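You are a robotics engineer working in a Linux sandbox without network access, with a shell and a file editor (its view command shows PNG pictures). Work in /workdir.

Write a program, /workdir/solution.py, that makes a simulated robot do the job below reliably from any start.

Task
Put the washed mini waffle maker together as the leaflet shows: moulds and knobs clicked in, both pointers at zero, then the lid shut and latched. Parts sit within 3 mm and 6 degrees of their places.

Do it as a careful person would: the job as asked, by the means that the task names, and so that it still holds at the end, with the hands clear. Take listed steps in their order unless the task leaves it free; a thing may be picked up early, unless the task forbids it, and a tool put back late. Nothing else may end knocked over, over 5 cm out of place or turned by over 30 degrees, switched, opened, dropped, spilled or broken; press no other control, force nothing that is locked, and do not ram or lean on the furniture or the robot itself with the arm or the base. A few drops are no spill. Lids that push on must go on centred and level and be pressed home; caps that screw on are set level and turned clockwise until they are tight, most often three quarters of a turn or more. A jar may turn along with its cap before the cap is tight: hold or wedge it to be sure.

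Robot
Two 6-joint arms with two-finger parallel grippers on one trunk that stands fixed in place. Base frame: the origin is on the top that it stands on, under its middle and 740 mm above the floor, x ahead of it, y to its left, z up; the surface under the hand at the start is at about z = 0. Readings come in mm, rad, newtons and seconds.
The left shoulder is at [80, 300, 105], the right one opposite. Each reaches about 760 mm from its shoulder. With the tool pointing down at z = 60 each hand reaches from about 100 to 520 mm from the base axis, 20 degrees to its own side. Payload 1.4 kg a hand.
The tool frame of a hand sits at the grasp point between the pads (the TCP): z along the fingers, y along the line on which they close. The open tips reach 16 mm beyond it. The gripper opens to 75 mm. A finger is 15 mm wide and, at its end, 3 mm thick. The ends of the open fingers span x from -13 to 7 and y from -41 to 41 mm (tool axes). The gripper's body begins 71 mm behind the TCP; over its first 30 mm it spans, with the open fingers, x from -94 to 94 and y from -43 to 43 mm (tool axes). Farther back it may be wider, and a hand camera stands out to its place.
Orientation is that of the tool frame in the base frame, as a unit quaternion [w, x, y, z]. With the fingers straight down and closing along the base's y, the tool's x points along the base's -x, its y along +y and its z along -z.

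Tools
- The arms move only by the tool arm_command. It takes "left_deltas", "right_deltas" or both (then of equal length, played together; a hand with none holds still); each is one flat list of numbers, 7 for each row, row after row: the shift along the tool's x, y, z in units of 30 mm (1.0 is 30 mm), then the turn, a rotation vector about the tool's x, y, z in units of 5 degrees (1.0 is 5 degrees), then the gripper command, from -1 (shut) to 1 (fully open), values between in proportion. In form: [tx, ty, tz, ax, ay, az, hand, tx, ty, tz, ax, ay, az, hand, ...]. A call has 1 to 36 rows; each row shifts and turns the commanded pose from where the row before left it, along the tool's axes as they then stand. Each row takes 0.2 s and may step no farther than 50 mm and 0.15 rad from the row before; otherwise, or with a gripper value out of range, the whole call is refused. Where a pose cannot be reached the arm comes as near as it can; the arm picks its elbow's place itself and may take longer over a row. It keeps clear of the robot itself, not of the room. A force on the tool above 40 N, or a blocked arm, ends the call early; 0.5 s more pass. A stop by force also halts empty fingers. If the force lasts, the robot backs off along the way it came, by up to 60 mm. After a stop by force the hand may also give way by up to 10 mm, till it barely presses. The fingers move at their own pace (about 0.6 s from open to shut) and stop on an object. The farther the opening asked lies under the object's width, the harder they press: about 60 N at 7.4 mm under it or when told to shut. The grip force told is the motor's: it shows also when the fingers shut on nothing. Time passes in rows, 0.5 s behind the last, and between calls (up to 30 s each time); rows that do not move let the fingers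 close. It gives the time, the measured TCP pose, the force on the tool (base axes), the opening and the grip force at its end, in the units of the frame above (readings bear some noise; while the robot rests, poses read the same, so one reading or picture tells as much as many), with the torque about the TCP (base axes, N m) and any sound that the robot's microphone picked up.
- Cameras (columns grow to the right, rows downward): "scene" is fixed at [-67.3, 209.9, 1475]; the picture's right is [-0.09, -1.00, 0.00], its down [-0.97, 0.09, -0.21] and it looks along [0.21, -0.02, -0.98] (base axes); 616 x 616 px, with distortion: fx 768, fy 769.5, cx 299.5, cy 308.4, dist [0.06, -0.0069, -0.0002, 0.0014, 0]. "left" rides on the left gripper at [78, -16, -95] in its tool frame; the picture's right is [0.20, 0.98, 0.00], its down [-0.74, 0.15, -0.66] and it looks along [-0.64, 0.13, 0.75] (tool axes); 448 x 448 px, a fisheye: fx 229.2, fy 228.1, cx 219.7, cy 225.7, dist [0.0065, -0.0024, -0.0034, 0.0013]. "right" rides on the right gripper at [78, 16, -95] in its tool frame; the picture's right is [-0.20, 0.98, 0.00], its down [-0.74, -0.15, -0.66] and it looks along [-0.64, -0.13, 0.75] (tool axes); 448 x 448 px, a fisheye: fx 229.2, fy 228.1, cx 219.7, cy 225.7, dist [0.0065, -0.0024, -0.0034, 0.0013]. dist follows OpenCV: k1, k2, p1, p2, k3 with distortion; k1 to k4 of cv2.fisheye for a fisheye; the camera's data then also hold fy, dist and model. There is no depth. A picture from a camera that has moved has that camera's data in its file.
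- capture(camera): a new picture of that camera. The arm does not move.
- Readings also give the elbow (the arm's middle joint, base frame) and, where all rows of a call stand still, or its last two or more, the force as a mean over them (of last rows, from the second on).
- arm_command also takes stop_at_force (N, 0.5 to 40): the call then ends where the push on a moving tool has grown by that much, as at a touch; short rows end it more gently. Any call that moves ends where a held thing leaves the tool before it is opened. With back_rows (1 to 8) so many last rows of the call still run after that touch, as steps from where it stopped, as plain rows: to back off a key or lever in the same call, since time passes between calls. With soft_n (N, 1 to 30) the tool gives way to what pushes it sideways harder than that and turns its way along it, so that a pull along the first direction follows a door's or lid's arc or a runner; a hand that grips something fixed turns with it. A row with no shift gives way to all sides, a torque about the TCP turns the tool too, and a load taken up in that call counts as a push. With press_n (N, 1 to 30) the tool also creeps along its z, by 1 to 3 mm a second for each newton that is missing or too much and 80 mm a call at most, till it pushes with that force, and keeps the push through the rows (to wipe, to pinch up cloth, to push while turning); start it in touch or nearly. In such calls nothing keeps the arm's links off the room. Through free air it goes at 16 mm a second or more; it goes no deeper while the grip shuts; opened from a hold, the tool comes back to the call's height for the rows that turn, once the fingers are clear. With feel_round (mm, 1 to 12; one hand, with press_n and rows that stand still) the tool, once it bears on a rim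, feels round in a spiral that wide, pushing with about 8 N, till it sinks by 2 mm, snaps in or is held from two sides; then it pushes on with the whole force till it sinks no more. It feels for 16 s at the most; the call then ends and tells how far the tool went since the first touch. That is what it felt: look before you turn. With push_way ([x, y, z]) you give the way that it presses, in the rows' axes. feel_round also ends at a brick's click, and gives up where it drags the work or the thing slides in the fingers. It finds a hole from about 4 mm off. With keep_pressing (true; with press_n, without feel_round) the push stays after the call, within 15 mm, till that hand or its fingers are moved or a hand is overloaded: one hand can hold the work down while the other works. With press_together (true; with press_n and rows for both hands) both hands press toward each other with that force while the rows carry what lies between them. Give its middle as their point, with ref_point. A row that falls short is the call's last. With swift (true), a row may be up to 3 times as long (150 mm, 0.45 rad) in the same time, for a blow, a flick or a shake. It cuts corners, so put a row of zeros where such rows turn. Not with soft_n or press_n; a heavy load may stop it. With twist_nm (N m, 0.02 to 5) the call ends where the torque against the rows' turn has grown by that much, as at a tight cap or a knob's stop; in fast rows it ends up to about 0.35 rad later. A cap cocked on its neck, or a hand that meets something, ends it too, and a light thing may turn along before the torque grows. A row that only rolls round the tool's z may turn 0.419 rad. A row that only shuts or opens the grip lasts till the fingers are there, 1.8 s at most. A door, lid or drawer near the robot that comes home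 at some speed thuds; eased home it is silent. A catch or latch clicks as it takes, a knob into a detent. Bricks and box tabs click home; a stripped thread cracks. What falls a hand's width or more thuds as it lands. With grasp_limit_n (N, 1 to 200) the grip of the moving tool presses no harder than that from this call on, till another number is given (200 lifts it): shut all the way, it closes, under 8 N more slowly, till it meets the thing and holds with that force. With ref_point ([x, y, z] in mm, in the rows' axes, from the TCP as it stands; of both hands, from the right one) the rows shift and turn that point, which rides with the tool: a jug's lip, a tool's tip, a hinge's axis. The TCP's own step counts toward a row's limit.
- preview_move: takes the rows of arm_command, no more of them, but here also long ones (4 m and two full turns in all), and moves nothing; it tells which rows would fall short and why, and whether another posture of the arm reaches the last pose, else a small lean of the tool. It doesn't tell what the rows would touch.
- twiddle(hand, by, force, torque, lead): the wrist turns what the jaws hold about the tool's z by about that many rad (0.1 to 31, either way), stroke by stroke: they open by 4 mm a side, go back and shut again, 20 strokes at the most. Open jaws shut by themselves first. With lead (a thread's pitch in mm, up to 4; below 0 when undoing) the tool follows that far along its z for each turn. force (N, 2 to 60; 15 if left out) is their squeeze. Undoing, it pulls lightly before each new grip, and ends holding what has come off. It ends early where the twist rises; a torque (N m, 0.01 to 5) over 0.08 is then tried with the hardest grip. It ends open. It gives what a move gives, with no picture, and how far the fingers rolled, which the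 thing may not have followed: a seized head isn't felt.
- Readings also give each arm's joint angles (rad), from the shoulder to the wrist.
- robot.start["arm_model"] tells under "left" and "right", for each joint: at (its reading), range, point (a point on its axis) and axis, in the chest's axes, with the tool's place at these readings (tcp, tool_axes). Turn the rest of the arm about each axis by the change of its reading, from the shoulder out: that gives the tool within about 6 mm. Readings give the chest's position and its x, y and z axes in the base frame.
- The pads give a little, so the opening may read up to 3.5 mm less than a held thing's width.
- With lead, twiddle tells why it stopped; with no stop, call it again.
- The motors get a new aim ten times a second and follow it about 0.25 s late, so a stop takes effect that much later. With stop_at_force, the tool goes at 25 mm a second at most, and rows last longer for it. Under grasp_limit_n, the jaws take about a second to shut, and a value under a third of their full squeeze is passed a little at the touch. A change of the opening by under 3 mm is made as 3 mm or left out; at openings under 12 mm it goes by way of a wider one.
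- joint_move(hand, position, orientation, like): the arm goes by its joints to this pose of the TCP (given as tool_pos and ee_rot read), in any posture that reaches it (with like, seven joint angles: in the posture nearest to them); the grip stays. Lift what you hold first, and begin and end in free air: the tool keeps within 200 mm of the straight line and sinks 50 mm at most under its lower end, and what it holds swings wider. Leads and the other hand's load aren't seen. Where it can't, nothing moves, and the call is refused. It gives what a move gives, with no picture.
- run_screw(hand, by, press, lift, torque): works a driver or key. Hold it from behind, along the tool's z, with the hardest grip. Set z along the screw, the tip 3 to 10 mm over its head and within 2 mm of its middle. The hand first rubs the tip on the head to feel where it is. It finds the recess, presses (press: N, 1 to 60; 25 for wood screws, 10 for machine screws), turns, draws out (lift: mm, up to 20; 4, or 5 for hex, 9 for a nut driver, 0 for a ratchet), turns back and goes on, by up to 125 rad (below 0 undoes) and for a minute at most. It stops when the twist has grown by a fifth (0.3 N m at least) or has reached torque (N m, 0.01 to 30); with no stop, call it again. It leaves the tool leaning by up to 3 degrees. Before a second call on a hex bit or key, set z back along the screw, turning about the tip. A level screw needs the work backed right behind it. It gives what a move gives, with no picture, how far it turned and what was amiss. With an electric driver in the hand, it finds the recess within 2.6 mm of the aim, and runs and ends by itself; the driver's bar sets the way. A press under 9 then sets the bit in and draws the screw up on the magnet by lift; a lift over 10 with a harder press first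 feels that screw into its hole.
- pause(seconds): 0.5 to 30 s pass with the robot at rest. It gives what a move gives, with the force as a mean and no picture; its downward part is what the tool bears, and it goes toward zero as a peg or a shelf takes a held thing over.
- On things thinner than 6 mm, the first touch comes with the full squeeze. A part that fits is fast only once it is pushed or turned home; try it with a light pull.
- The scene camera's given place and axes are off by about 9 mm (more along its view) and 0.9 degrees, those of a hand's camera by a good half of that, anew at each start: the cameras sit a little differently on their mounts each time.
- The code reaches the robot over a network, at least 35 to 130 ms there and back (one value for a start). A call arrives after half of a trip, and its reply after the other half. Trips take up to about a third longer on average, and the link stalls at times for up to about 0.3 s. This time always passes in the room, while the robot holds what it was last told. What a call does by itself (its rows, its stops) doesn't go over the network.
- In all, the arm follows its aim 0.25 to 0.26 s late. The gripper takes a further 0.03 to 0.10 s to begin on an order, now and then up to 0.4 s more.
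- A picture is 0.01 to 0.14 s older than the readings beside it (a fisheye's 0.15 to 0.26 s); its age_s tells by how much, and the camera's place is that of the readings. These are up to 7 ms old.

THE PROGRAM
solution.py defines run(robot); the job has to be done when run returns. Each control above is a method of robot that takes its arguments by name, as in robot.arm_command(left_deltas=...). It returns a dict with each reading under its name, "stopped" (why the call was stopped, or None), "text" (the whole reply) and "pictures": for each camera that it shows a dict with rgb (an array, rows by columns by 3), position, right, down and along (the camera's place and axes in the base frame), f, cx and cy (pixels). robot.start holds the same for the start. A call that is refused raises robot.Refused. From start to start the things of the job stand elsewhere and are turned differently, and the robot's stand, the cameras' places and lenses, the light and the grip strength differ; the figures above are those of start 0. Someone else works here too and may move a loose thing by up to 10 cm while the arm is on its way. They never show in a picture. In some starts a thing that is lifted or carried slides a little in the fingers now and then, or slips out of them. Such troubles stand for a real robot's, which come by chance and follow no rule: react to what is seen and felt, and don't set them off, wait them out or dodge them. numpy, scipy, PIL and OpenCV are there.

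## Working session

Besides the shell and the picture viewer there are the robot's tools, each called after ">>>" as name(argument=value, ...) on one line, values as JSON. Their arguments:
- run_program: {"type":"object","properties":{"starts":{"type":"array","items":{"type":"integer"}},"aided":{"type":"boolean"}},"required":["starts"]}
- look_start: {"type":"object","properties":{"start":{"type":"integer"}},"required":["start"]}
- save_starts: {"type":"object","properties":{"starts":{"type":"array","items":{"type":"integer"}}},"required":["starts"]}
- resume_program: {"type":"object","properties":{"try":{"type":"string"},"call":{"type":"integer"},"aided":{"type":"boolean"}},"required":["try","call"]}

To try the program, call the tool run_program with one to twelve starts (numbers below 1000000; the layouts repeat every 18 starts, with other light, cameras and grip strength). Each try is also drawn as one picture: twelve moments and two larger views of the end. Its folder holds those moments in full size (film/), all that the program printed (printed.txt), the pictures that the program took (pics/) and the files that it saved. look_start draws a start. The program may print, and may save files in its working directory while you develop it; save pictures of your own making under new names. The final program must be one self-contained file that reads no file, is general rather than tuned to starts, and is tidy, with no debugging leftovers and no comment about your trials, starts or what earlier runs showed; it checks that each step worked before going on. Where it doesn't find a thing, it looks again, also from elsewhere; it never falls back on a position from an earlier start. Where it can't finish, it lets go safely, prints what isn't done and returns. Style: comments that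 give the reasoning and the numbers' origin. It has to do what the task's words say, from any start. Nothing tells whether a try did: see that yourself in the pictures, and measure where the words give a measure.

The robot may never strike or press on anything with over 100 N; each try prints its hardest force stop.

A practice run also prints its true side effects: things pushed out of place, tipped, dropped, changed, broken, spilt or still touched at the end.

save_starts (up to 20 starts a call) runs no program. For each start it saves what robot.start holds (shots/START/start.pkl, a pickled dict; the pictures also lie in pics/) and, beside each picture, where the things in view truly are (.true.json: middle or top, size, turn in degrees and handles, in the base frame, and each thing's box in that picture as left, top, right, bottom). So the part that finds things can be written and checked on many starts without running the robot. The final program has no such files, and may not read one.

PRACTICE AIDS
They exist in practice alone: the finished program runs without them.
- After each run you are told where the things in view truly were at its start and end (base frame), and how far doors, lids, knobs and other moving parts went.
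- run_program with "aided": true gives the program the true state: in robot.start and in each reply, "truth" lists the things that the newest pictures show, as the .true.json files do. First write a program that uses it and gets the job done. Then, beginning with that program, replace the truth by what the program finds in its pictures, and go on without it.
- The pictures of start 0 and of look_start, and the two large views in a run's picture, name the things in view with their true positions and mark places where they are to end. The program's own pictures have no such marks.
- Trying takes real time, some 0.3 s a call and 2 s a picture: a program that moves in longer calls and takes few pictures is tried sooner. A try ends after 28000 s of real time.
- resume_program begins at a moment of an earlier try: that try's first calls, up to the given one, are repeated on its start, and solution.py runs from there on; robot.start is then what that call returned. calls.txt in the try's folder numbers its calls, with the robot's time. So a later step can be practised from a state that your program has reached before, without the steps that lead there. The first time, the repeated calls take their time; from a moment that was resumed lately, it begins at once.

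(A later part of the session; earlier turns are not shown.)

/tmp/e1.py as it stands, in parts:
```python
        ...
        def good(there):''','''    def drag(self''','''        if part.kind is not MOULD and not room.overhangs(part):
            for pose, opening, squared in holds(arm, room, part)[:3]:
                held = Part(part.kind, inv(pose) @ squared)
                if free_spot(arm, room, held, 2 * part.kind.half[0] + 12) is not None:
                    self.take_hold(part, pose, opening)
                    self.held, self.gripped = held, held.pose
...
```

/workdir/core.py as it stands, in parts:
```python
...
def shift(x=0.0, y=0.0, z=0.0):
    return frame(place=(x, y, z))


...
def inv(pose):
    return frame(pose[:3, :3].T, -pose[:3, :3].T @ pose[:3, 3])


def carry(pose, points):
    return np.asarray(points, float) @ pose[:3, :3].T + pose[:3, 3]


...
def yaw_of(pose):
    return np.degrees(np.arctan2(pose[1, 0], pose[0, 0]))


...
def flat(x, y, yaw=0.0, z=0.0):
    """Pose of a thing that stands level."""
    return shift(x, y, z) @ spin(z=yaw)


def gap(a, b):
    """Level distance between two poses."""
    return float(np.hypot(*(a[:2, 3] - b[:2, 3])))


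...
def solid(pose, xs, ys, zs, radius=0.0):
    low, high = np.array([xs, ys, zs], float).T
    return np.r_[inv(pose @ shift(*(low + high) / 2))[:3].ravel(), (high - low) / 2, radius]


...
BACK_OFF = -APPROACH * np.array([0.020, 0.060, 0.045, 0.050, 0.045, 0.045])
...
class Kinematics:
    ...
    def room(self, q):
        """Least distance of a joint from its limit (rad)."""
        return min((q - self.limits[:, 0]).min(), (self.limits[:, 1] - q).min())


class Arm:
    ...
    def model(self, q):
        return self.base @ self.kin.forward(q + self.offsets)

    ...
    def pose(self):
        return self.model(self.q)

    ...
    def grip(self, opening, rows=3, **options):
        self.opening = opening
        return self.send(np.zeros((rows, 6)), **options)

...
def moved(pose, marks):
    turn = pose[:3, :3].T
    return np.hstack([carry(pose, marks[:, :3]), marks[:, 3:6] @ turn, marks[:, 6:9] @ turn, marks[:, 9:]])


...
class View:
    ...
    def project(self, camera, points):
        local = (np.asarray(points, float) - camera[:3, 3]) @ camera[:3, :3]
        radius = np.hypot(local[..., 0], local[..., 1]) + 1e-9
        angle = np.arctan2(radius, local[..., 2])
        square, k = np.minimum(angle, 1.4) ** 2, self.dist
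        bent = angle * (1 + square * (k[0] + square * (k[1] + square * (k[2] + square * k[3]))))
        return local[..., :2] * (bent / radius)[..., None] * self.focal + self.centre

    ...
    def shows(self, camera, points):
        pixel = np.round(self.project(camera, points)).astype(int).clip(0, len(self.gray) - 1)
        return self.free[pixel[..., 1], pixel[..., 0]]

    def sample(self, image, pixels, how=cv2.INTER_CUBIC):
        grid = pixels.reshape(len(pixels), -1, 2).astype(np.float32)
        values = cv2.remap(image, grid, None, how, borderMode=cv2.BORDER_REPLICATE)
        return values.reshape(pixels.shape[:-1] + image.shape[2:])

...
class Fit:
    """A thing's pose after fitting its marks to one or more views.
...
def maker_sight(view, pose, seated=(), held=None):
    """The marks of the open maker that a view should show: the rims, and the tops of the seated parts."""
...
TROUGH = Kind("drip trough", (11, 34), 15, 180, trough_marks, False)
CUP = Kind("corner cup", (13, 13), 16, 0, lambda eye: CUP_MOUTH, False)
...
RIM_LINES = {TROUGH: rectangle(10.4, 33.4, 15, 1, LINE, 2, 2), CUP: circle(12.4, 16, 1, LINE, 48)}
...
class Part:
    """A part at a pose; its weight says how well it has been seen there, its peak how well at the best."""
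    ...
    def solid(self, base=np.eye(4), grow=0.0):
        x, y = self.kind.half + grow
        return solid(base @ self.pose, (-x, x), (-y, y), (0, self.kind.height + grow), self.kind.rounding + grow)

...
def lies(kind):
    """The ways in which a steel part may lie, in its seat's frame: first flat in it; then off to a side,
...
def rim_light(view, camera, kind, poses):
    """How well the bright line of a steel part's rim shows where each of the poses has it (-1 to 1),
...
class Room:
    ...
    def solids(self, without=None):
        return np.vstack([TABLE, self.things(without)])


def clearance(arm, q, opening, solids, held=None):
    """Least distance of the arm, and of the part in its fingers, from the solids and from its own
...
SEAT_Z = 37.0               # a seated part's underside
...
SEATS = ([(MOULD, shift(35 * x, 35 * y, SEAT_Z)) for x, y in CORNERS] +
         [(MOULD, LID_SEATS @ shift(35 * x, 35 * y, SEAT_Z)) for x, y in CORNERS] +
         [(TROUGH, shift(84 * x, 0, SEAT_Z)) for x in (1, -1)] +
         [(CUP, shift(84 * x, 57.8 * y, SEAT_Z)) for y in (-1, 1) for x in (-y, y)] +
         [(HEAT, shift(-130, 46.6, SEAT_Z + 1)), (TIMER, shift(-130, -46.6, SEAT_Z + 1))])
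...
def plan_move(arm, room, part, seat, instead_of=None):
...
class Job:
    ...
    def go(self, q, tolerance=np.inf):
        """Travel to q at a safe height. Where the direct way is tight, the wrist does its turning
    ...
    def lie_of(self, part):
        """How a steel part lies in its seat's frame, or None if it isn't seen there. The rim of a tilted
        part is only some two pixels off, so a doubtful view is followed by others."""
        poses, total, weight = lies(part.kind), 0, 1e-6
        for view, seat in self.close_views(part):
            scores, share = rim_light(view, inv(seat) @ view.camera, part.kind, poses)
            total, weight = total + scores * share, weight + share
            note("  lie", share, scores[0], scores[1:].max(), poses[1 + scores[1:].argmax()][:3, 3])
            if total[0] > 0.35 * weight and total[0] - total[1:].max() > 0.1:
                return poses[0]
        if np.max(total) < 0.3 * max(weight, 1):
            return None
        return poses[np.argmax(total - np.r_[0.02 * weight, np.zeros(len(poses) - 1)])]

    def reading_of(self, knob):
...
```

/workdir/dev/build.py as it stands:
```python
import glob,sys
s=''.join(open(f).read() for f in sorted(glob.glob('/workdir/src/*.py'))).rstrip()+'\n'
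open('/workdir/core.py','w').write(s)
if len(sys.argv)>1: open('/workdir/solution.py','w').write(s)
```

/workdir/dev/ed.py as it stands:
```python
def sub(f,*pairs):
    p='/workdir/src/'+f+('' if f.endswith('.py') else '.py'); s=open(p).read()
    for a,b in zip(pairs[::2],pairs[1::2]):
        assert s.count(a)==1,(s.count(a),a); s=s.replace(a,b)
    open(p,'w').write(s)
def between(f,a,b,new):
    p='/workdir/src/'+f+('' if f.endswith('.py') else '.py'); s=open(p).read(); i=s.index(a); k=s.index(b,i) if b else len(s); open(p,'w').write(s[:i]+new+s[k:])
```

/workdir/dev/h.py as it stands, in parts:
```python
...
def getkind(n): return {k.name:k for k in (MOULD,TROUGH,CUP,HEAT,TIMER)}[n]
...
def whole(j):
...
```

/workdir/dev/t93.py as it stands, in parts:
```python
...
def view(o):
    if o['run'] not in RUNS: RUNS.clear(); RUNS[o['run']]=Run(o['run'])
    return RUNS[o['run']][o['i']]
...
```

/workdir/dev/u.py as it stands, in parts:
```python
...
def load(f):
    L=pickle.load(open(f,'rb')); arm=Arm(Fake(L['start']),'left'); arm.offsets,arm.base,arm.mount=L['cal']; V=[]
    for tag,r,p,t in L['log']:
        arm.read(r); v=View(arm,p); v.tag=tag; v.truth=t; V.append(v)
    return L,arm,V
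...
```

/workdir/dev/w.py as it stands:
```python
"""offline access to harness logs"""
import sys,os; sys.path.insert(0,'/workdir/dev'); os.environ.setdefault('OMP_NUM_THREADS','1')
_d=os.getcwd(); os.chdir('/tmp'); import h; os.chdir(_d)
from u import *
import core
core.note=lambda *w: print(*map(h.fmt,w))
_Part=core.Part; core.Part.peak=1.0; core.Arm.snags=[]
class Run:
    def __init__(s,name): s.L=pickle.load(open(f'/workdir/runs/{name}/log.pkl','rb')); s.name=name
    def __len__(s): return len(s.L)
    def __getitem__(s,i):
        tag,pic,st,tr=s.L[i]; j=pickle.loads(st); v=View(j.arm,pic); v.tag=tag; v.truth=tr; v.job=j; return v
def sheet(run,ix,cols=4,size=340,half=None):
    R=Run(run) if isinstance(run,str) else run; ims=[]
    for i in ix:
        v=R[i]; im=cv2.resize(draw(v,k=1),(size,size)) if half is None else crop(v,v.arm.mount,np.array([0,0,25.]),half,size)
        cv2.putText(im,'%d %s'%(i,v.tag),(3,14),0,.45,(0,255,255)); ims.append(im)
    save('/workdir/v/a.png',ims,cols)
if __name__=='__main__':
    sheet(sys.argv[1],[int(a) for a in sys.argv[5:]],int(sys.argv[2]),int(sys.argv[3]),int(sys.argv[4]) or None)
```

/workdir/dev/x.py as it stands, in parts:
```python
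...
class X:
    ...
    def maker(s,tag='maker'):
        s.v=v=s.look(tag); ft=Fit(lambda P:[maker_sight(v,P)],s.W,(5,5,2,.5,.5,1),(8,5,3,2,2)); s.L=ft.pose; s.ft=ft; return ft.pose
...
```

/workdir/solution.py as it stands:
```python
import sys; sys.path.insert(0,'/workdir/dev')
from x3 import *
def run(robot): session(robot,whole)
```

```bash
cd /workdir/dev && python - <<'E'
from ed import *
between('50_parts','def rim_light','def colours','''def rim_light(view, camera, kind, poses):
    """How well a steel part's rim shows where each of the poses has it (0 to 1), and what share of it
    is in view. It is a bright line or, worth less, a step where something brighter lies behind it.
    The picture may be off by a pixel as a whole."""
    ring = moved(poses[0], RIM_LINES[kind])
    seen = view.shows(camera, ring[:, :3])
    if not seen.any():
        return np.zeros(len(poses)), 0.0
    here, ahead = (view.project(camera, ring[seen, :3] + step * ring[seen, 3:6]) for step in (0, 0.1))
    across = (ahead - here)[:, ::-1] * [-1, 1]
    across /= np.linalg.norm(across, axis=1, keepdims=True)
    pixels = view.project(camera, np.array([carry(pose, RIM_LINES[kind][seen, :3]) for pose in poses]))
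    light, scores = np.log(view.gray + 10), []
    for jitter in itertools.product(np.linspace(-1, 1, 5), repeat=2):
        at = {off: view.sample(light, pixels + jitter + off * across, cv2.INTER_LINEAR)
              for off in (-3, -1.5, -1, 0, 1, 1.5, 3)}
        line = at[0] - np.maximum(at[-1.5], at[1.5])
        step = np.abs(at[1] - at[-1]) - np.maximum(np.abs(at[3] - at[1]), np.abs(at[-3] - at[-1]))
        scores.append(np.maximum(np.tanh(line / 0.1), 0.6 * np.tanh(step / 0.15)).clip(0).mean(1))
    return np.max(scores, 0), seen.mean()


''')
E
python build.py; cat > t95.py <<'E'
from w import *
core.note=lambda *a:0
D=pickle.load(open('/tmp/lies.pkl','rb')); R=None; res=[]; emp=[]; done=set()
for o in D:
    if not(o['cur'] or o['tilt']>3): continue
    if R is None or R.name!=o['run']: R=Run(o['run'])
    v=R[o['i']]; k=h.getkind(o['kind']); sc,sh=rim_light(v,o['cam'],k,lies(k)); res.append((k.name,o['tilt']>3 or o['z']>45,sc[0],sc.max(),sc[0]-sc[1:].max(),o['dist']))
    if (o['run'],o['i']) not in done:
        done.add((o['run'],o['i'])); mk=shift(*o['seat'],SEAT_Z)@o['cam']
        for kk,s in SEATS[8:14]:
            if gap(s,shift(*o['seat']))>5 and all(gap(s,p.pose)>5 for p in v.job.room.seated):
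                cam=inv(s)@mk
                if np.linalg.norm(cam[:3,3])<230:
                    sc,sh=rim_light(v,cam,kk,lies(kk))
                    if sh>.7: emp.append((kk.name,sc.max(),sc[0]))
np.set_printoptions(precision=2)
for k in ('corner cup','drip trough'):
    for tl in (0,1):
        a=np.array([r[2:] for r in res if r[0]==k and r[1]==tl]); print(k,tl,len(a)); print(np.percentile(a,[0,2,10,50,90,100],axis=0).T)
    a=np.array([e[1:] for e in emp if e[0]==k]); print('empty',len(a),np.percentile(a,[0,10,50,90,98,100],axis=0).T)
E
python t95.py
```

```text
corner cup 0 170
[[  0.39   0.41   0.51   0.65   0.83   0.94]
 [  0.39   0.42   0.51   0.65   0.83   0.94]
 [ -0.16  -0.09   0.01   0.08   0.17   0.25]
 [116.7  128.5  143.   158.51 214.87 259.04]]
corner cup 1 41
[[  0.3    0.31   0.34   0.42   0.58   0.79]
 [  0.46   0.51   0.56   0.71   0.85   0.96]
 [ -0.38  -0.38  -0.34  -0.25  -0.17  -0.1 ]
 [147.76 148.03 150.68 163.66 225.14 243.48]]
empty 114 [[0.11 0.14 0.22 0.38 0.49 0.83]
 [0.05 0.08 0.14 0.24 0.29 0.83]]
drip trough 0 52
[[  0.57   0.58   0.63   0.74   0.84   0.94]
 [  0.58   0.58   0.63   0.74   0.84   0.94]
 [ -0.     0.01   0.07   0.15   0.22   0.28]
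 [137.82 138.79 145.61 156.41 168.01 175.71]]
drip trough 1 4
[[  0.44   0.44   0.45   0.47   0.5    0.51]
 [  0.7    0.7    0.72   0.82   0.88   0.89]
 [ -0.41  -0.41  -0.4   -0.34  -0.27  -0.24]
 [150.52 150.71 151.5  161.6  169.56 169.63]]
empty 2 [[0.38 0.4  0.49 0.57 0.59 0.6 ]
 [0.24 0.24 0.26 0.28 0.29 0.29]]
```

```bash
cd /workdir/dev && python - <<'E'
from ed import *
sub('80_job','''            if total[0] > 0.35 * weight and total[0] - total[1:].max() > 0.1:
                return poses[0]
        if np.max(total) < 0.3 * max(weight, 1):
            return None
        return poses[np.argmax(total - np.r_[0.02 * weight, np.zeros(len(poses) - 1)])]
''','''            if total[0] > 0.4 * weight and total[0] - total[1:].max() > 0.03:
                return poses[0]
        # An empty seat scores under 0.3 for flat; for a tilted part, flat falls behind by 0.1 or more.
        if total[0] > 0.35 * weight and total[0] - total[1:].max() > -0.05 * weight:
            return poses[0]
        return poses[np.argmax(total)] if np.max(total) > 0.45 * max(weight, 1) else None
''')
E
python build.py; sed -n '/^857 p170/,/^880 p174/p' ../runs/041_start101/notes.txt | cut -c1-130; sed -n '866,872p' ../runs/041_start101/calls.txt; python - <<'E'
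from w import *
np.set_printoptions(precision=2,suppress=True)
R=Run('041_start101'); a,b=R[171],R[172]; j=a.job; arm=j.arm; room=j.room
tr=[p for p in room.seated if p.kind is TROUGH and p.pose[0,3]>0][0]; S=np.array([tr.solid(room.maker)])
def settle(q,tol,path):
    for p in [arm.q]+path+[q+BACK_OFF,q]: print(p,carry(inv(room.maker),arm.model(p)[:3,3]),'%.0f %.0f'%(clearance(arm,p,75,S),clearance(arm,p,75,room.solids())))
arm.settle=settle; arm.opening=75; j.go(b.q)
sheet(R,[170,171,172,173],4,400)
E
```

```text
857 p170 pinch 23.60 [ 2.9  0.1 -0.4 -1.   0.4 -0. ]
857 p170     creep [-2.1  0.8 -0. ] 0.00
858 p170     creep [-1.6  0.3  0. ] 0.02
859 p170     creep [-1.8  0.2 -0. ] 0.09
860 p170     creep [-1.8  0.1 -0. ] 0.10
861 p170     creep [-0.7 -0.5 -0.2] 0.04
862 p170     creep [-0.4 -0.3 -0.2] -0.05
863 p170     creep [-0.2 -0.9 -0.2] 0.04
868 p171   maker 0.76 284 [-0.8  1.3 -0.   0.2 -0.1 -0. ] [0.1 0.1 0.1]
868 p171   lie 1.00 0.54 0.58 [-4.  0.  4.]
871 p172   maker 0.70 218 [ 1.4 -1.2 -0.2  0.2 -0.5 -0.2] [0.1 0.1 0.2]
871 p172   lie 1.00 0.57 0.49 [-4.  0.  4.]
873 p173   maker 0.68 514 [-1.1 -1.3 -0.2  0.1 -0.4 -0.1] [0.1 0.1 0.1]
873 p173   lie 1.00 0.46 0.55 [ 0.6 -1.   2. ]
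873 p173   TRUE lie [-4.  0.  4.] [504.0, 526.0, 44.0] tilt 0 yaw 108.00 [-96.0]
875 p174   maker 0.72 238 [ 0.8  1.1 -0.1  0.2 -0.2  0.2] [0.1 0.2 0.1]
880 p174 pinch 23.60 [ 2.4 -0.2 -0.2 -0.   0.2 -0. ]
866 1831.9 s arm_command
867 1832.8 s joint_move
868 1832.9 s capture
869 1840.8 s arm_command
870 1841.6 s arm_command
871 1841.7 s capture
872 1846.2 s arm_command
[-0.46  1.08  0.4   1.5   1.64  0.23] [72.48 49.54 66.96] 2 2
[-0.46  1.06  0.41  1.5   1.64  0.23] [72.31 49.51 75.  ] 5 5
[-0.46  1.02  0.42  1.5   1.64  0.23] [71.91 49.42 89.98] 20 10
[-0.46  0.99  0.42  1.5   1.64  0.23] [ 71.41  49.26 104.96] 35 11
[-0.42  0.93  0.51  1.48  1.64  0.23] [ 75.45  26.44 112.08] 42 34
[-0.37  0.87  0.6   1.46  1.64  0.23] [ 77.44   3.35 118.52] 49 45
[-0.33  0.81  0.68  1.44  1.64  0.23] [ 77.38 -19.83 124.24] 57 49
[-0.28  0.74  0.77  1.42  1.64  0.23] [ 75.3  -42.91 129.2 ] 65 55
[-0.24  0.68  0.86  1.4   1.64  0.23] [ 71.23 -65.69 133.36] 69 59
[-0.19  0.62  0.95  1.38  1.64  0.23] [ 65.22 -88.   136.69] 76 65
[-0.15  0.56  1.04  1.36  1.64  0.23] [  57.35 -109.66  139.14] 88 67
[-0.11  0.5   1.12  1.34  1.64  0.23] [  47.71 -130.51  140.71] 102 69
[-0.06  0.44  1.21  1.32  1.64  0.23] [  36.41 -150.39  141.35] 118 70
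[-0.02  0.38  1.3   1.3   1.64  0.23] [  23.55 -169.16  141.05] 135 72
[0.03 0.31 1.39 1.28 1.64 0.23] [   9.28 -186.69  139.8 ] 152 71
[0.07 0.25 1.48 1.26 1.64 0.23] [  -6.28 -202.87  137.57] 170 69
[0.12 0.19 1.57 1.24 1.64 0.23] [ -22.96 -217.59  134.36] 165 66
[0.16 0.13 1.65 1.22 1.64 0.23] [ -40.6  -230.78  130.16] 148 65
[0.21 0.07 1.74 1.2  1.64 0.23] [ -59.05 -242.36  124.97] 131 60
[0.14 0.13 1.65 1.2  1.63 0.2 ] [ -36.3  -226.03  129.58] 149 63
[0.08 0.2  1.57 1.2  1.61 0.18] [ -14.8  -206.93  133.22] 167 65
[0.02 0.26 1.48 1.2  1.6  0.15] [   5.11 -185.17  135.89] 149 68
[-0.05  0.32  1.39  1.21  1.59  0.13] [  23.12 -160.91  137.62] 125 67
[-0.11  0.39  1.3   1.21  1.58  0.1 ] [  38.94 -134.36  138.4 ] 102 65
[-0.17  0.45  1.21  1.21  1.57  0.07] [  52.29 -105.75  138.26] 83 65
[-0.24  0.51  1.13  1.22  1.56  0.05] [ 62.94 -75.34 137.21] 72 65
[-0.3   0.58  1.04  1.22  1.55  0.02] [ 70.66 -43.44 135.29] 68 63
[-0.36  0.64  0.95  1.22  1.53 -0.  ] [ 75.29 -10.36 132.52] 64 63
[-0.43  0.7   0.86  1.22  1.52 -0.03] [ 76.67  23.57 128.93] 60 46
[-0.49  0.77  0.78  1.23  1.51 -0.05] [ 74.71  57.98 124.56] 56 11
[-0.49  0.77  0.78  1.23  1.51 -0.05] [ 74.71  57.98 124.56] 56 11
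[-0.47  0.83  0.73  1.28  1.56 -0.01] [ 74.25  52.18 106.46] 37 15
```

View /workdir/v/a.png

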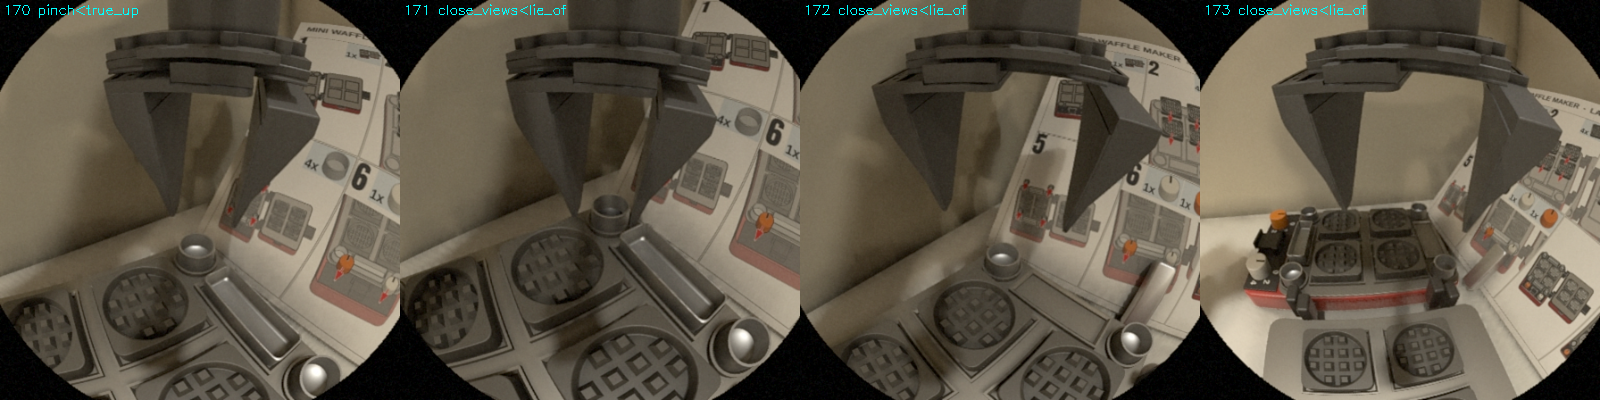

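```bash
cd /workdir && for s in 90 92 93 94 95 96 99 101 102 105; do echo "== $s"; grep -E " hold |  left |TROUBLE the fingers met|  pull" runs/041_start$s/notes.txt | awk '/ hold /{printf "\n%s %s %s %s %s %s %s %s %s %s %s", $1,$4,$5,$6,$7,$8,$9,$10,$11,$12,$13} / left /{printf " |%s z%s",$4,$5} /TROUBLE/{printf " MET"}' | head -8| cut -c1-170; echo; done
```

```text
== 90

324 drip trough [141.7 268.2] 0 [-11.5 3.8 22.9]   |90.00 z10.31 |59.59 z10.12 |-9.60 z9.70

== 92

186 mould [420. 87.1] 0 [ 0. 0. 56.2]   |40.00 z14.23 |22.03 z13.96 |-1.34 z14.25
225 mould [569. 0.6] 0 [ -4.6 34.3 -161.4]   |115.00 z15.41 |74.16 z14.73 |14.32 z13.66 |1.16 z13.48
284 drip trough [165.5 286.8] 60 [ 0. 0. -24.]  |115.00 z6.52 |85.74 z4.64 |20.50 z5.38 |16.51 z8.30 |13.02 z11.89 |-7.17 z11.18

== 93

279 mould [593.4 4.4] 0 [ 14.3 -34.1 44.1]   MET
292 mould [593.8 4.2] 0 [ 0.2 -39.9 87.4]   MET
307 mould [592.9 3.5] 0 [ 0.1 -33.3 88.1]   |115.00 z14.69 |79.37 z14.42 |21.50 z13.50 |0.88 z13.19
378 drip trough [149.9 241.8] 36 [ -8.1 -3.4 165.1]  |65.00 z11.35 |30.87 z6.75 |-4.65 z6.94
480 corner cup [364.2 187. ] 0 [ 0. -0. 50.4] MET
511 corner cup [364.3 184.9] 0 [ 0. 0. 20.7]  MET
526 corner cup [365.8 185.7] 36 [ 0. 0. 35.5]  MET

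== 94

228 mould [550.4 -18.3] 0 [ -8.3 31.3 -147.4]   |90.00 z13.98 |54.47 z13.55 |1.76 z12.65
270 mould [515.7 -96.8] 0 [ -8.3 31.4 -147.7]   |115.00 z14.25 |79.09 z13.64 |20.70 z12.90 |2.35 z12.34
421 corner cup [444. 91.] 0 [ 0. 0. 28.6]  |40.00 z10.80 |29.92 z7.60 |-15.14 z7.52

== 95

251 mould [525.2 -83.9] 0 [23.6 5.1 24.1]    |115.00 z13.79 |79.16 z13.53 |20.70 z12.78 |1.73 z12.51
297 mould [603.2 1.2] 0 [ -2.9 -39. 78.7]   |165.00 z14.34 |128.00 z14.13 |68.79 z12.93 |7.64 z12.23 |-3.94 z10.00
358 drip trough [170. 293.5] 36 [-14.9 -1. 127.2]   |165.00 z8.31 |128.93 z2.72 |62.16 z2.78 |11.29 z2.88 |5.64 z3.10 |-11.15 z3.32
489 corner cup [407.5 109.2] 0 [-2.9 5.2 -1.2]  
500 corner cup [407.5 109.2] 0 [-2.9 5.2 -1.2]  
510 corner cup [407.5 109.2] 0 [-2.9 5.2 -1.2]  
520 corner cup [407.5 109.2] 0 [-2.9 5.2 -1.2]  

== 96

214 mould [579.5 63.8] 0 [ -1.3 -26.2 82.9]  
225 mould [579.5 63.8] 0 [ -1.3 -26.2 82.9]   |90.00 z13.34 |52.41 z12.75 |0.32 z12.31
290 drip trough [134.6 317.6] 60 [ -3.9 4.7 -41.2] 
297 drip trough [135.3 319.1] 36 [ -1.8 6. -56.5] 
304 drip trough [135.6 319.2] 60 [ 2.9 12.2 -56.5] 
312 drip trough [135.1 319. ] 36 [ -1.8 6. -56.4]
317 drip trough [134.9 318.9] 36 [ -1.8 6. -56.3] 

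== 99

175 mould [577.3 115.3] 0 [ -1.2 27.4 -172.8]   |65.00 z13.01 |30.01 z12.71 |-0.02 z12.50
219 mould [564.7 22.6] 0 [18. -0.2 -1.4]    |90.00 z14.67 |54.03 z14.28 |-1.29 z13.58
283 drip trough [152.4 303.1] 60 [ 7.9 -2.6 -155.4]  |140.00 z11.53 |96.43 z8.73 |47.73 z2.88 |32.03 z6.24 |-47.23 z12.08
316 drip trough [140. 348.6] 60 [ 0. -0. 173.5]  MET
327 drip trough [139.7 344.7] 0 [-13.6 -1.2 99.9]   |90.00 z9.85 |54.61 z10.33 |-9.28 z9.75

== 101

212 mould [636.5 103.2] 0 [ 17.5 -35.1 138.8]   MET
228 mould [635.8 101.3] 0 [ -4.4 61.8 -160.9]   |115.00 z14.27 |77.99 z-0.60 |24.93 z-1.62 |0.66 z-2.27
280 mould [631.9 100.8] 0 [ -2.2 63.1 -164.5]   |115.00 z14.48 |73.05 z-0.24 |18.87 z-1.45 |0.52 z-1.73
303 mould [620.9 99.7] 0 [ 24.2 -23.1 90.4]   |115.00 z14.67 |77.75 z14.41 |16.38 z13.84 |1.29 z13.39
462 corner cup [380.2 188.9] 0 [ 0. -0. 49.1]  |40.00 z9.21 |13.72 z2.78 |0.32 z2.95

== 102

242 mould [605.5 15.6] 0 [ 11.3 -34.8 34.9]   |140.00 z15.50 |104.07 z15.34 |46.26 z14.54 |0.53 z13.87

== 105

221 mould [417.3 183.8] 0 [ 0. 0. 96.6]   |40.00 z13.19 |15.62 z12.88 |-0.14 z12.88
256 mould [629.7 -0.3] 0 [ -0.7 -55.2 169.9]   |165.00 z14.70 |128.53 z13.66 |72.13 z12.47 |14.64 z11.58 |2.60 z11.03
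318 drip trough [275.1 243.8] 0 [ 0. -0. 88.7]  |40.00 z10.62 |10.74 z3.16 |-0.26 z3.25
413 corner cup [176.8 308.9] 36 [ -1.4 5.9 -34.2]  MET
424 corner cup [176.5 309.9] 36 [ 2.6 5.6 40.2]  |65.00 z11.30 |36.83 z7.51 |23.67 z17.66 |23.59 z29.18 |-14.25 z29.59
467 heat knob [169. 247.1] 39.00 [ 1.7 31.9 31.9]  |40.00 z11.94 |27.80 z12.02 |-0.39 z12.01
```

```bash
cd /workdir && for s in 90 94 99 101 105; do echo "== $s"; grep -E "wall|lid to" runs/041_start$s/notes.txt | cut -c1-120;  grep -B4 -A1 thud runs/041_start$s/notes.txt | cut -c1-120; done; cd dev; python - <<'E'
from w import *
core.note=lambda *a:0
np.set_printoptions(precision=2,suppress=True)
R=Run('041_start95'); v=R[89]; j=v.job; arm=j.arm; room=j.room; seat=shift(-84,57.8,SEAT_Z)
print(room.maker[:2,3],yaw_of(room.maker),room.wall)
for off in ((0,0),(3.2,0),(-3.2,0),(0,3.2),(0,-3.2)):
    p=plan_move(arm,room,Part(CUP,room.maker@seat@shift(*off)),seat); print(off,p.cost,p.turn,None if p.grip is None else p.grip[2,2])
# share statistics
rs=np.random.default_rng(0); good=[];bad=[]
for s in (92,93,95,101,105):
    R=Run('041_start%d'%s)
    for i in range(20,len(R),3):
        if not R.L[i][0].startswith(('line_up','close_views')): continue
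        v=R[i]; j=v.job; room=j.room
        def F(prior): return Fit(lambda pose:[maker_sight(v,pose,room.seated,j.held)],prior,(6,6,3,1,1,1.5),(10,6,4,3,2,2))
        f=F(room.maker); good.append((f.share,f.count))
        a=rs.uniform(0,6.3); r=rs.uniform(12,100); g=F(room.maker@flat(r*np.cos(a),r*np.sin(a),rs.normal()*4))
        if gap(g.pose,f.pose)>3: bad.append((g.share,g.count,gap(g.pose,f.pose)))
print(np.percentile(good,[0,5,20,50],axis=0).T); print(np.percentile(bad,[50,90,97,100],axis=0).T,len(bad)); print(np.array(sorted(bad)[-4:]))
E
```

```text
== 90
29 p13 maker [396.5 515.5] -2.05 wall 623.88
624 p122 lid to [172.  38.   0.] 4.00 44.00 13.98
651 p122   lid 5.02 a 156.23 r 4.74 x 1.91 [-0.6  2.6  2.9] 42.10
652 p122   lid 5.23 a 161.98 r 5.03 x 2.01 [0.2 1.8 2.8] 42.10
653 p122   lid 5.73 a 168.36 r 5.27 x 2.44 [-0.2  3.2  2.7] 42.10
654 p122   lid 6.07 a 171.30 r 5.28 x 2.57 [2.2 3.  2. ] 42.10
656 p122   SOUND ['heard: thud']
662 p123   knobs 0.89 65 5 [ 0.7  1.2  0.2  0.   0.  -0.2]
== 94
29 p13 maker [407.1 426.7] 2.84 wall 530.74
632 p141 lid to [172.  38.   0.] -20.00 38.00 18.00
427 p87   left -15.14 7.52 [ 7.1 -3.9  5.6]
433 p88   hint corner cup 0.16 3 4.35
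435 p89   hint corner cup 0.06 1 1.89
438 p90   hint corner cup 0.42 8 4.02
449 p95   SOUND ['heard: thud']
468 p105 corner cup [84.  57.8] from [298.2 -74.7] cost 20.98 pitch 10.00
--
659 p141   lid 4.64 a 155.85 r 4.55 x 0.75 [1.5 0.1 1.2] 42.60
660 p141   lid 5.31 a 162.19 r 5.31 x 0.67 [7.5 2.6 3. ] 41.90
661 p141   lid 5.11 a 167.40 r 4.50 x 1.47 [6.4 3.6 2.3] 42.00
662 p141   lid 4.57 a 172.37 r 4.18 x 1.68 [7.8 4.4 1.3] 42.00
664 p141   SOUND ['heard: thud']
670 p142   knobs 0.93 68 8 [ 0.6  0.4 -0.1  0.  -0.  -0.1]
== 99
29 p13 maker [393.8 488.7] -2.73 wall 620.78
632 p124 lid to [177.  34.   0.] 4.00 40.00 13.77
661 p124   lid 6.66 a 168.01 r 6.45 x 2.98 [3.6 4.2 2.4] 42.20
662 p124   lid 7.10 a 171.26 r 6.62 x 2.77 [3.2 4.4 2.4] 42.20
663 p124   lid 6.28 a 174.93 r 6.14 x 2.79 [4.4 7.6 3.2] 42.20
664 p124   lid 6.78 a 176.37 r 6.39 x 2.66 [5.4 5.7 2.9] 42.20
667 p124   SOUND ['heard: thud']
673 p125   knobs 0.86 64 4 [ 1.3  0.4  0.5  0.1  0.  -0.6]
== 101
29 p13 maker [418.7 487. ] -2.08 wall 633.41
983 p188 lid to [179.  32.   0.] 4.00 44.00 15.99
1013 p188   lid 5.36 a 171.28 r 4.13 x 2.73 [-1.7  2.8  2. ] 42.00
1014 p188   lid 6.40 a 173.65 r 3.92 x 2.56 [-1.   1.3  1.8] 42.00
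1015 p188   lid 6.64 a 175.56 r 3.78 x 2.81 [0.8 2.6 3.9] 42.00
1016 p188   lid 5.87 a 177.90 r 4.05 x 2.52 [-0.1  3.5  5.6] 42.00
1019 p188   SOUND ['heard: thud']
1025 p189   knobs 0.86 63 2 [ 0.6  1.8  0.2  0.   0.  -0.4]
== 105
29 p13 maker [390.  518.7] 5.74 wall 627.71
581 p116 lid to [177.  34.   0.] 4.00 44.00 18.00
610 p116   lid 0.93 a 167.89 r 0.22 x 0.58 [-1.9 -1.5  1.6] 42.10
611 p116   lid 2.92 a 171.29 r 0.69 x 1.00 [-0.7 -1.2  3.3] 42.10
612 p116   lid 3.64 a 174.14 r 1.47 x 1.01 [-5.5 -1.2  1.9] 42.10
613 p116   lid 2.21 a 176.77 r 1.57 x 1.05 [-5.6 -1.4 -0.5] 42.10
616 p116   SOUND ['heard: thud']
622 p117   knobs 0.85 61 2 [-0.2  1.3  0.7  0.   0.1 -0. ]
[385.11 392.45] -1.6055933604570911 522.8115042645576
(0, 0) 49.129204635310685 315 -0.9961946980917455
(3.2, 0) 49.11752076474386 315 -0.9961946980917455
(-3.2, 0) 44.24272586970255 75 -0.882947592858927
(0, 3.2) 31.67612971937367 330 -0.9961946980917455
(0, -3.2) 51.693147396348856 60 -0.882947592858927
[[  0.45   0.46   0.64   0.74]
 [ 84.   205.7  227.8  367.  ]]
[[  0.2    0.28   0.31   0.43]
 [ 96.   139.   165.72 225.  ]
 [ 62.76  94.93  99.4  103.1 ]] 95
[[  0.3  110.    70.86]
 [  0.32 117.    99.02]
 [  0.35 225.    12.98]
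 [  0.43  96.    11.87]]
```

```bash
cd /workdir/dev && grep -n "APPROACH\|BACK_OFF\|\.lag\|opening = \|\.opening" ../src/*.py | cut -c8-150; grep -E "TEXT|STOP" ../runs/041_start93/notes.txt | cut -c1-200; python - <<'E'
from w import *
np.set_printoptions(precision=2,suppress=True)
R=Run('041_start93')
for i in range(136,len(R)): v=R[i]; print(i,v.tag,v.q,v.arm.pose[:3,3],v.arm.lag)
print([(p.kind.name,p.pose[:3,3],round(p.weight,2)) for p in v.job.room.loose])
E
cat t81.py
```

```text
20_arm.py:8:APPROACH = np.array([1, 1, -1, 1, 1, 1])
20_arm.py:10:BACK_OFF = -APPROACH * np.array([0.020, 0.060, 0.045, 0.050, 0.045, 0.045])
20_arm.py:84:        self.lag = APPROACH * DEAD_BAND
20_arm.py:85:        self.opening, self.snaps, self.clicks = 75.0, 0, 0
20_arm.py:102:        """Joint angles for a true pose, or None. The margin leaves room for BACK_OFF."""
20_arm.py:124:        going its APPROACH way, bring the tool straight down to q."""
20_arm.py:171:        grip = np.clip(self.opening / 37.5 - 1, -1, 1)
20_arm.py:205:        self.opening = opening
20_arm.py:245:        """Come to rest at q from the APPROACH side, learning the lag until the tool is within
20_arm.py:248:            back = q + BACK_OFF
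20_arm.py:251:            self.move(path + [back, back] + [q + self.lag + (BACK_OFF - self.lag) * e for e in EASE])
20_arm.py:255:            usual = APPROACH * DEAD_BAND
20_arm.py:256:            self.lag = np.clip(self.lag + 0.7 * (q - self.q), usual - 0.02, usual + 0.02)
20_arm.py:265:        goal[1:3] = (q + self.lag)[1:3]
70_plan.py:33:    back = arm.above(q, HOVER) + BACK_OFF + APPROACH * DEAD_BAND
70_plan.py:98:                min(clearance(arm, at, 75, solids) for at in (q, q + BACK_OFF)) > 8 and arm.leeway(q) > 25 and
70_plan.py:138:        opening = 2 * kind.half[0] / np.cos(np.radians(askew)) + 24 * abs(np.tan(np.radians(askew))) + 12
80_job.py:39:        up, down = arm.column(arm.q, height), arm.column(q + BACK_OFF, height)
80_job.py:45:            free = [clearance(arm, at, max(arm.opening, arm.width), solids, self.held) for at in [up[-1]] + path]
80_job.py:77:            self.arm.opening = opening if self.held is None else self.arm.opening
80_job.py:91:            self.arm.opening = 75
80_job.py:193:        self.arm.opening = 75
80_job.py:269:        arm.opening = opening
80_job.py:426:                arm.opening = 75
80_job.py:518:            arm.opening = 75
85_lid.py:6:        arm.opening = width + play
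85_lid.py:100:        arm.opening = 75
85_lid.py:131:        arm.opening = 0
85_lid.py:185:        self.arm.opening = 75
2 p-1   TEXT arm_command left joints allow a turn about the tool's z of: [2.094, -2.094]
3 p-1   TEXT capture taken
82 p22   TEXT arm_command left hand out of reach, approached as far as the arm can: row 1 (row 1: the arm can't take that pose from this posture; short by 0.0 mm and 0.052 rad)
136 look_from<maker_views [-0.23  0.14  1.68  1.28  1.59 -1.44] [340.99 409.97 119.72] [ 0.01  0.02 -0.03  0.03  0.02  0.01]
137 look_from<maker_views [-0.09  0.24  1.6   1.26  1.59  0.78] [363.23 294.69 111.01] [ 0.01  0.03 -0.03  0.03  0.02  0.02]
138 look_from<maker_views [-0.15  0.1   1.55  1.02  1.57 -0.06] [407.64 352.45 168.26] [ 0.01  0.03 -0.03  0.03  0.02  0.02]
139 inspect<choose [ 1.16  0.64  0.95  1.15  1.57 -0.03] [ 239.67 -129.92  126.77] [ 0.01  0.03 -0.03  0.03  0.02  0.02]
[('timer knob', array([231.82, 131.34,  -1.39]), np.float64(10.2)), ('corner cup', array([ 305.83, -286.53,    0.12]), np.float64(0.21)), ('heat knob', array([316.41, 164.1 ,   0.95]), np.float64(5.05))]
from t43 import *
import time
def work(n):
    arm,room=setup(n); out='%d: '%n; t0=time.time()
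    room.wall=room.maker[1,3]+158; room.fixed=room.fixed[:3]; room.add_wall(room.wall,0); room.add_leaflets(room.maker[0,3]+150,100,-120)
    room.loose=[p for p in room.loose if p.kind is not MOULD]; room.seated=[Part(k,s) for k,s in SEATS[:8]]
    for kind,seat in SEATS[8:]:
        handle=room.maker@shift(y=-295); tried=[]; done=False
        for _ in range(6):
            parts=sorted((p for p in room.loose if p.kind is kind and p not in tried),key=lambda p:(gap(p.pose,handle)>70,abs(polar(arm,p.pose[:3,3])[0]-330)))
            if not parts: out+='(no %s) '%kind.name[:4]; done=True; break
            p=next((p for p in parts if plan_move(arm,room,p,seat,p).grip is not None),parts[0])
            pl=plan_move(arm,room,p,seat,p)
            if pl.grip is not None: room.loose.remove(p); room.seated.append(Part(kind,pl.goal)); done=True; break
            d=plan_drag(arm,room,p,lambda t: plan_move(arm,room,t,seat,p).grip is not None); r=polar(arm,p.pose[:3,3])[0]
            if d is None:
                H=[] if room.overhangs(p) else holds(arm,room,p,True)
                s=H and free_spot(arm,room,Part(kind,inv(H[0][0])@H[0][2]),38)
                if H and s is not None: out+='%s r%.0f LIFT; '%(kind.name[:4],r); p.pose=s@inv(H[0][0])@H[0][2]
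                else: out+='%s r%.0f NONE; '%(kind.name[:4],r); tried.append(p)
            else: out+='%s r%.0f drag %.0f op %.0f lean %.0f; '%(kind.name[:4],r,np.linalg.norm(d[3]),d[1],np.degrees(np.arccos(-d[0][2,2]))); p.pose=shift(*d[3])@p.pose
        if not done: out+='FAIL '; break
    return out+' t%.0f'%(time.time()-t0)
if __name__=='__main__':
    import time
    for o in mp.Pool(2).map(work,[int(a) for a in sys.argv[1:]] or range(18)): print(o)
```

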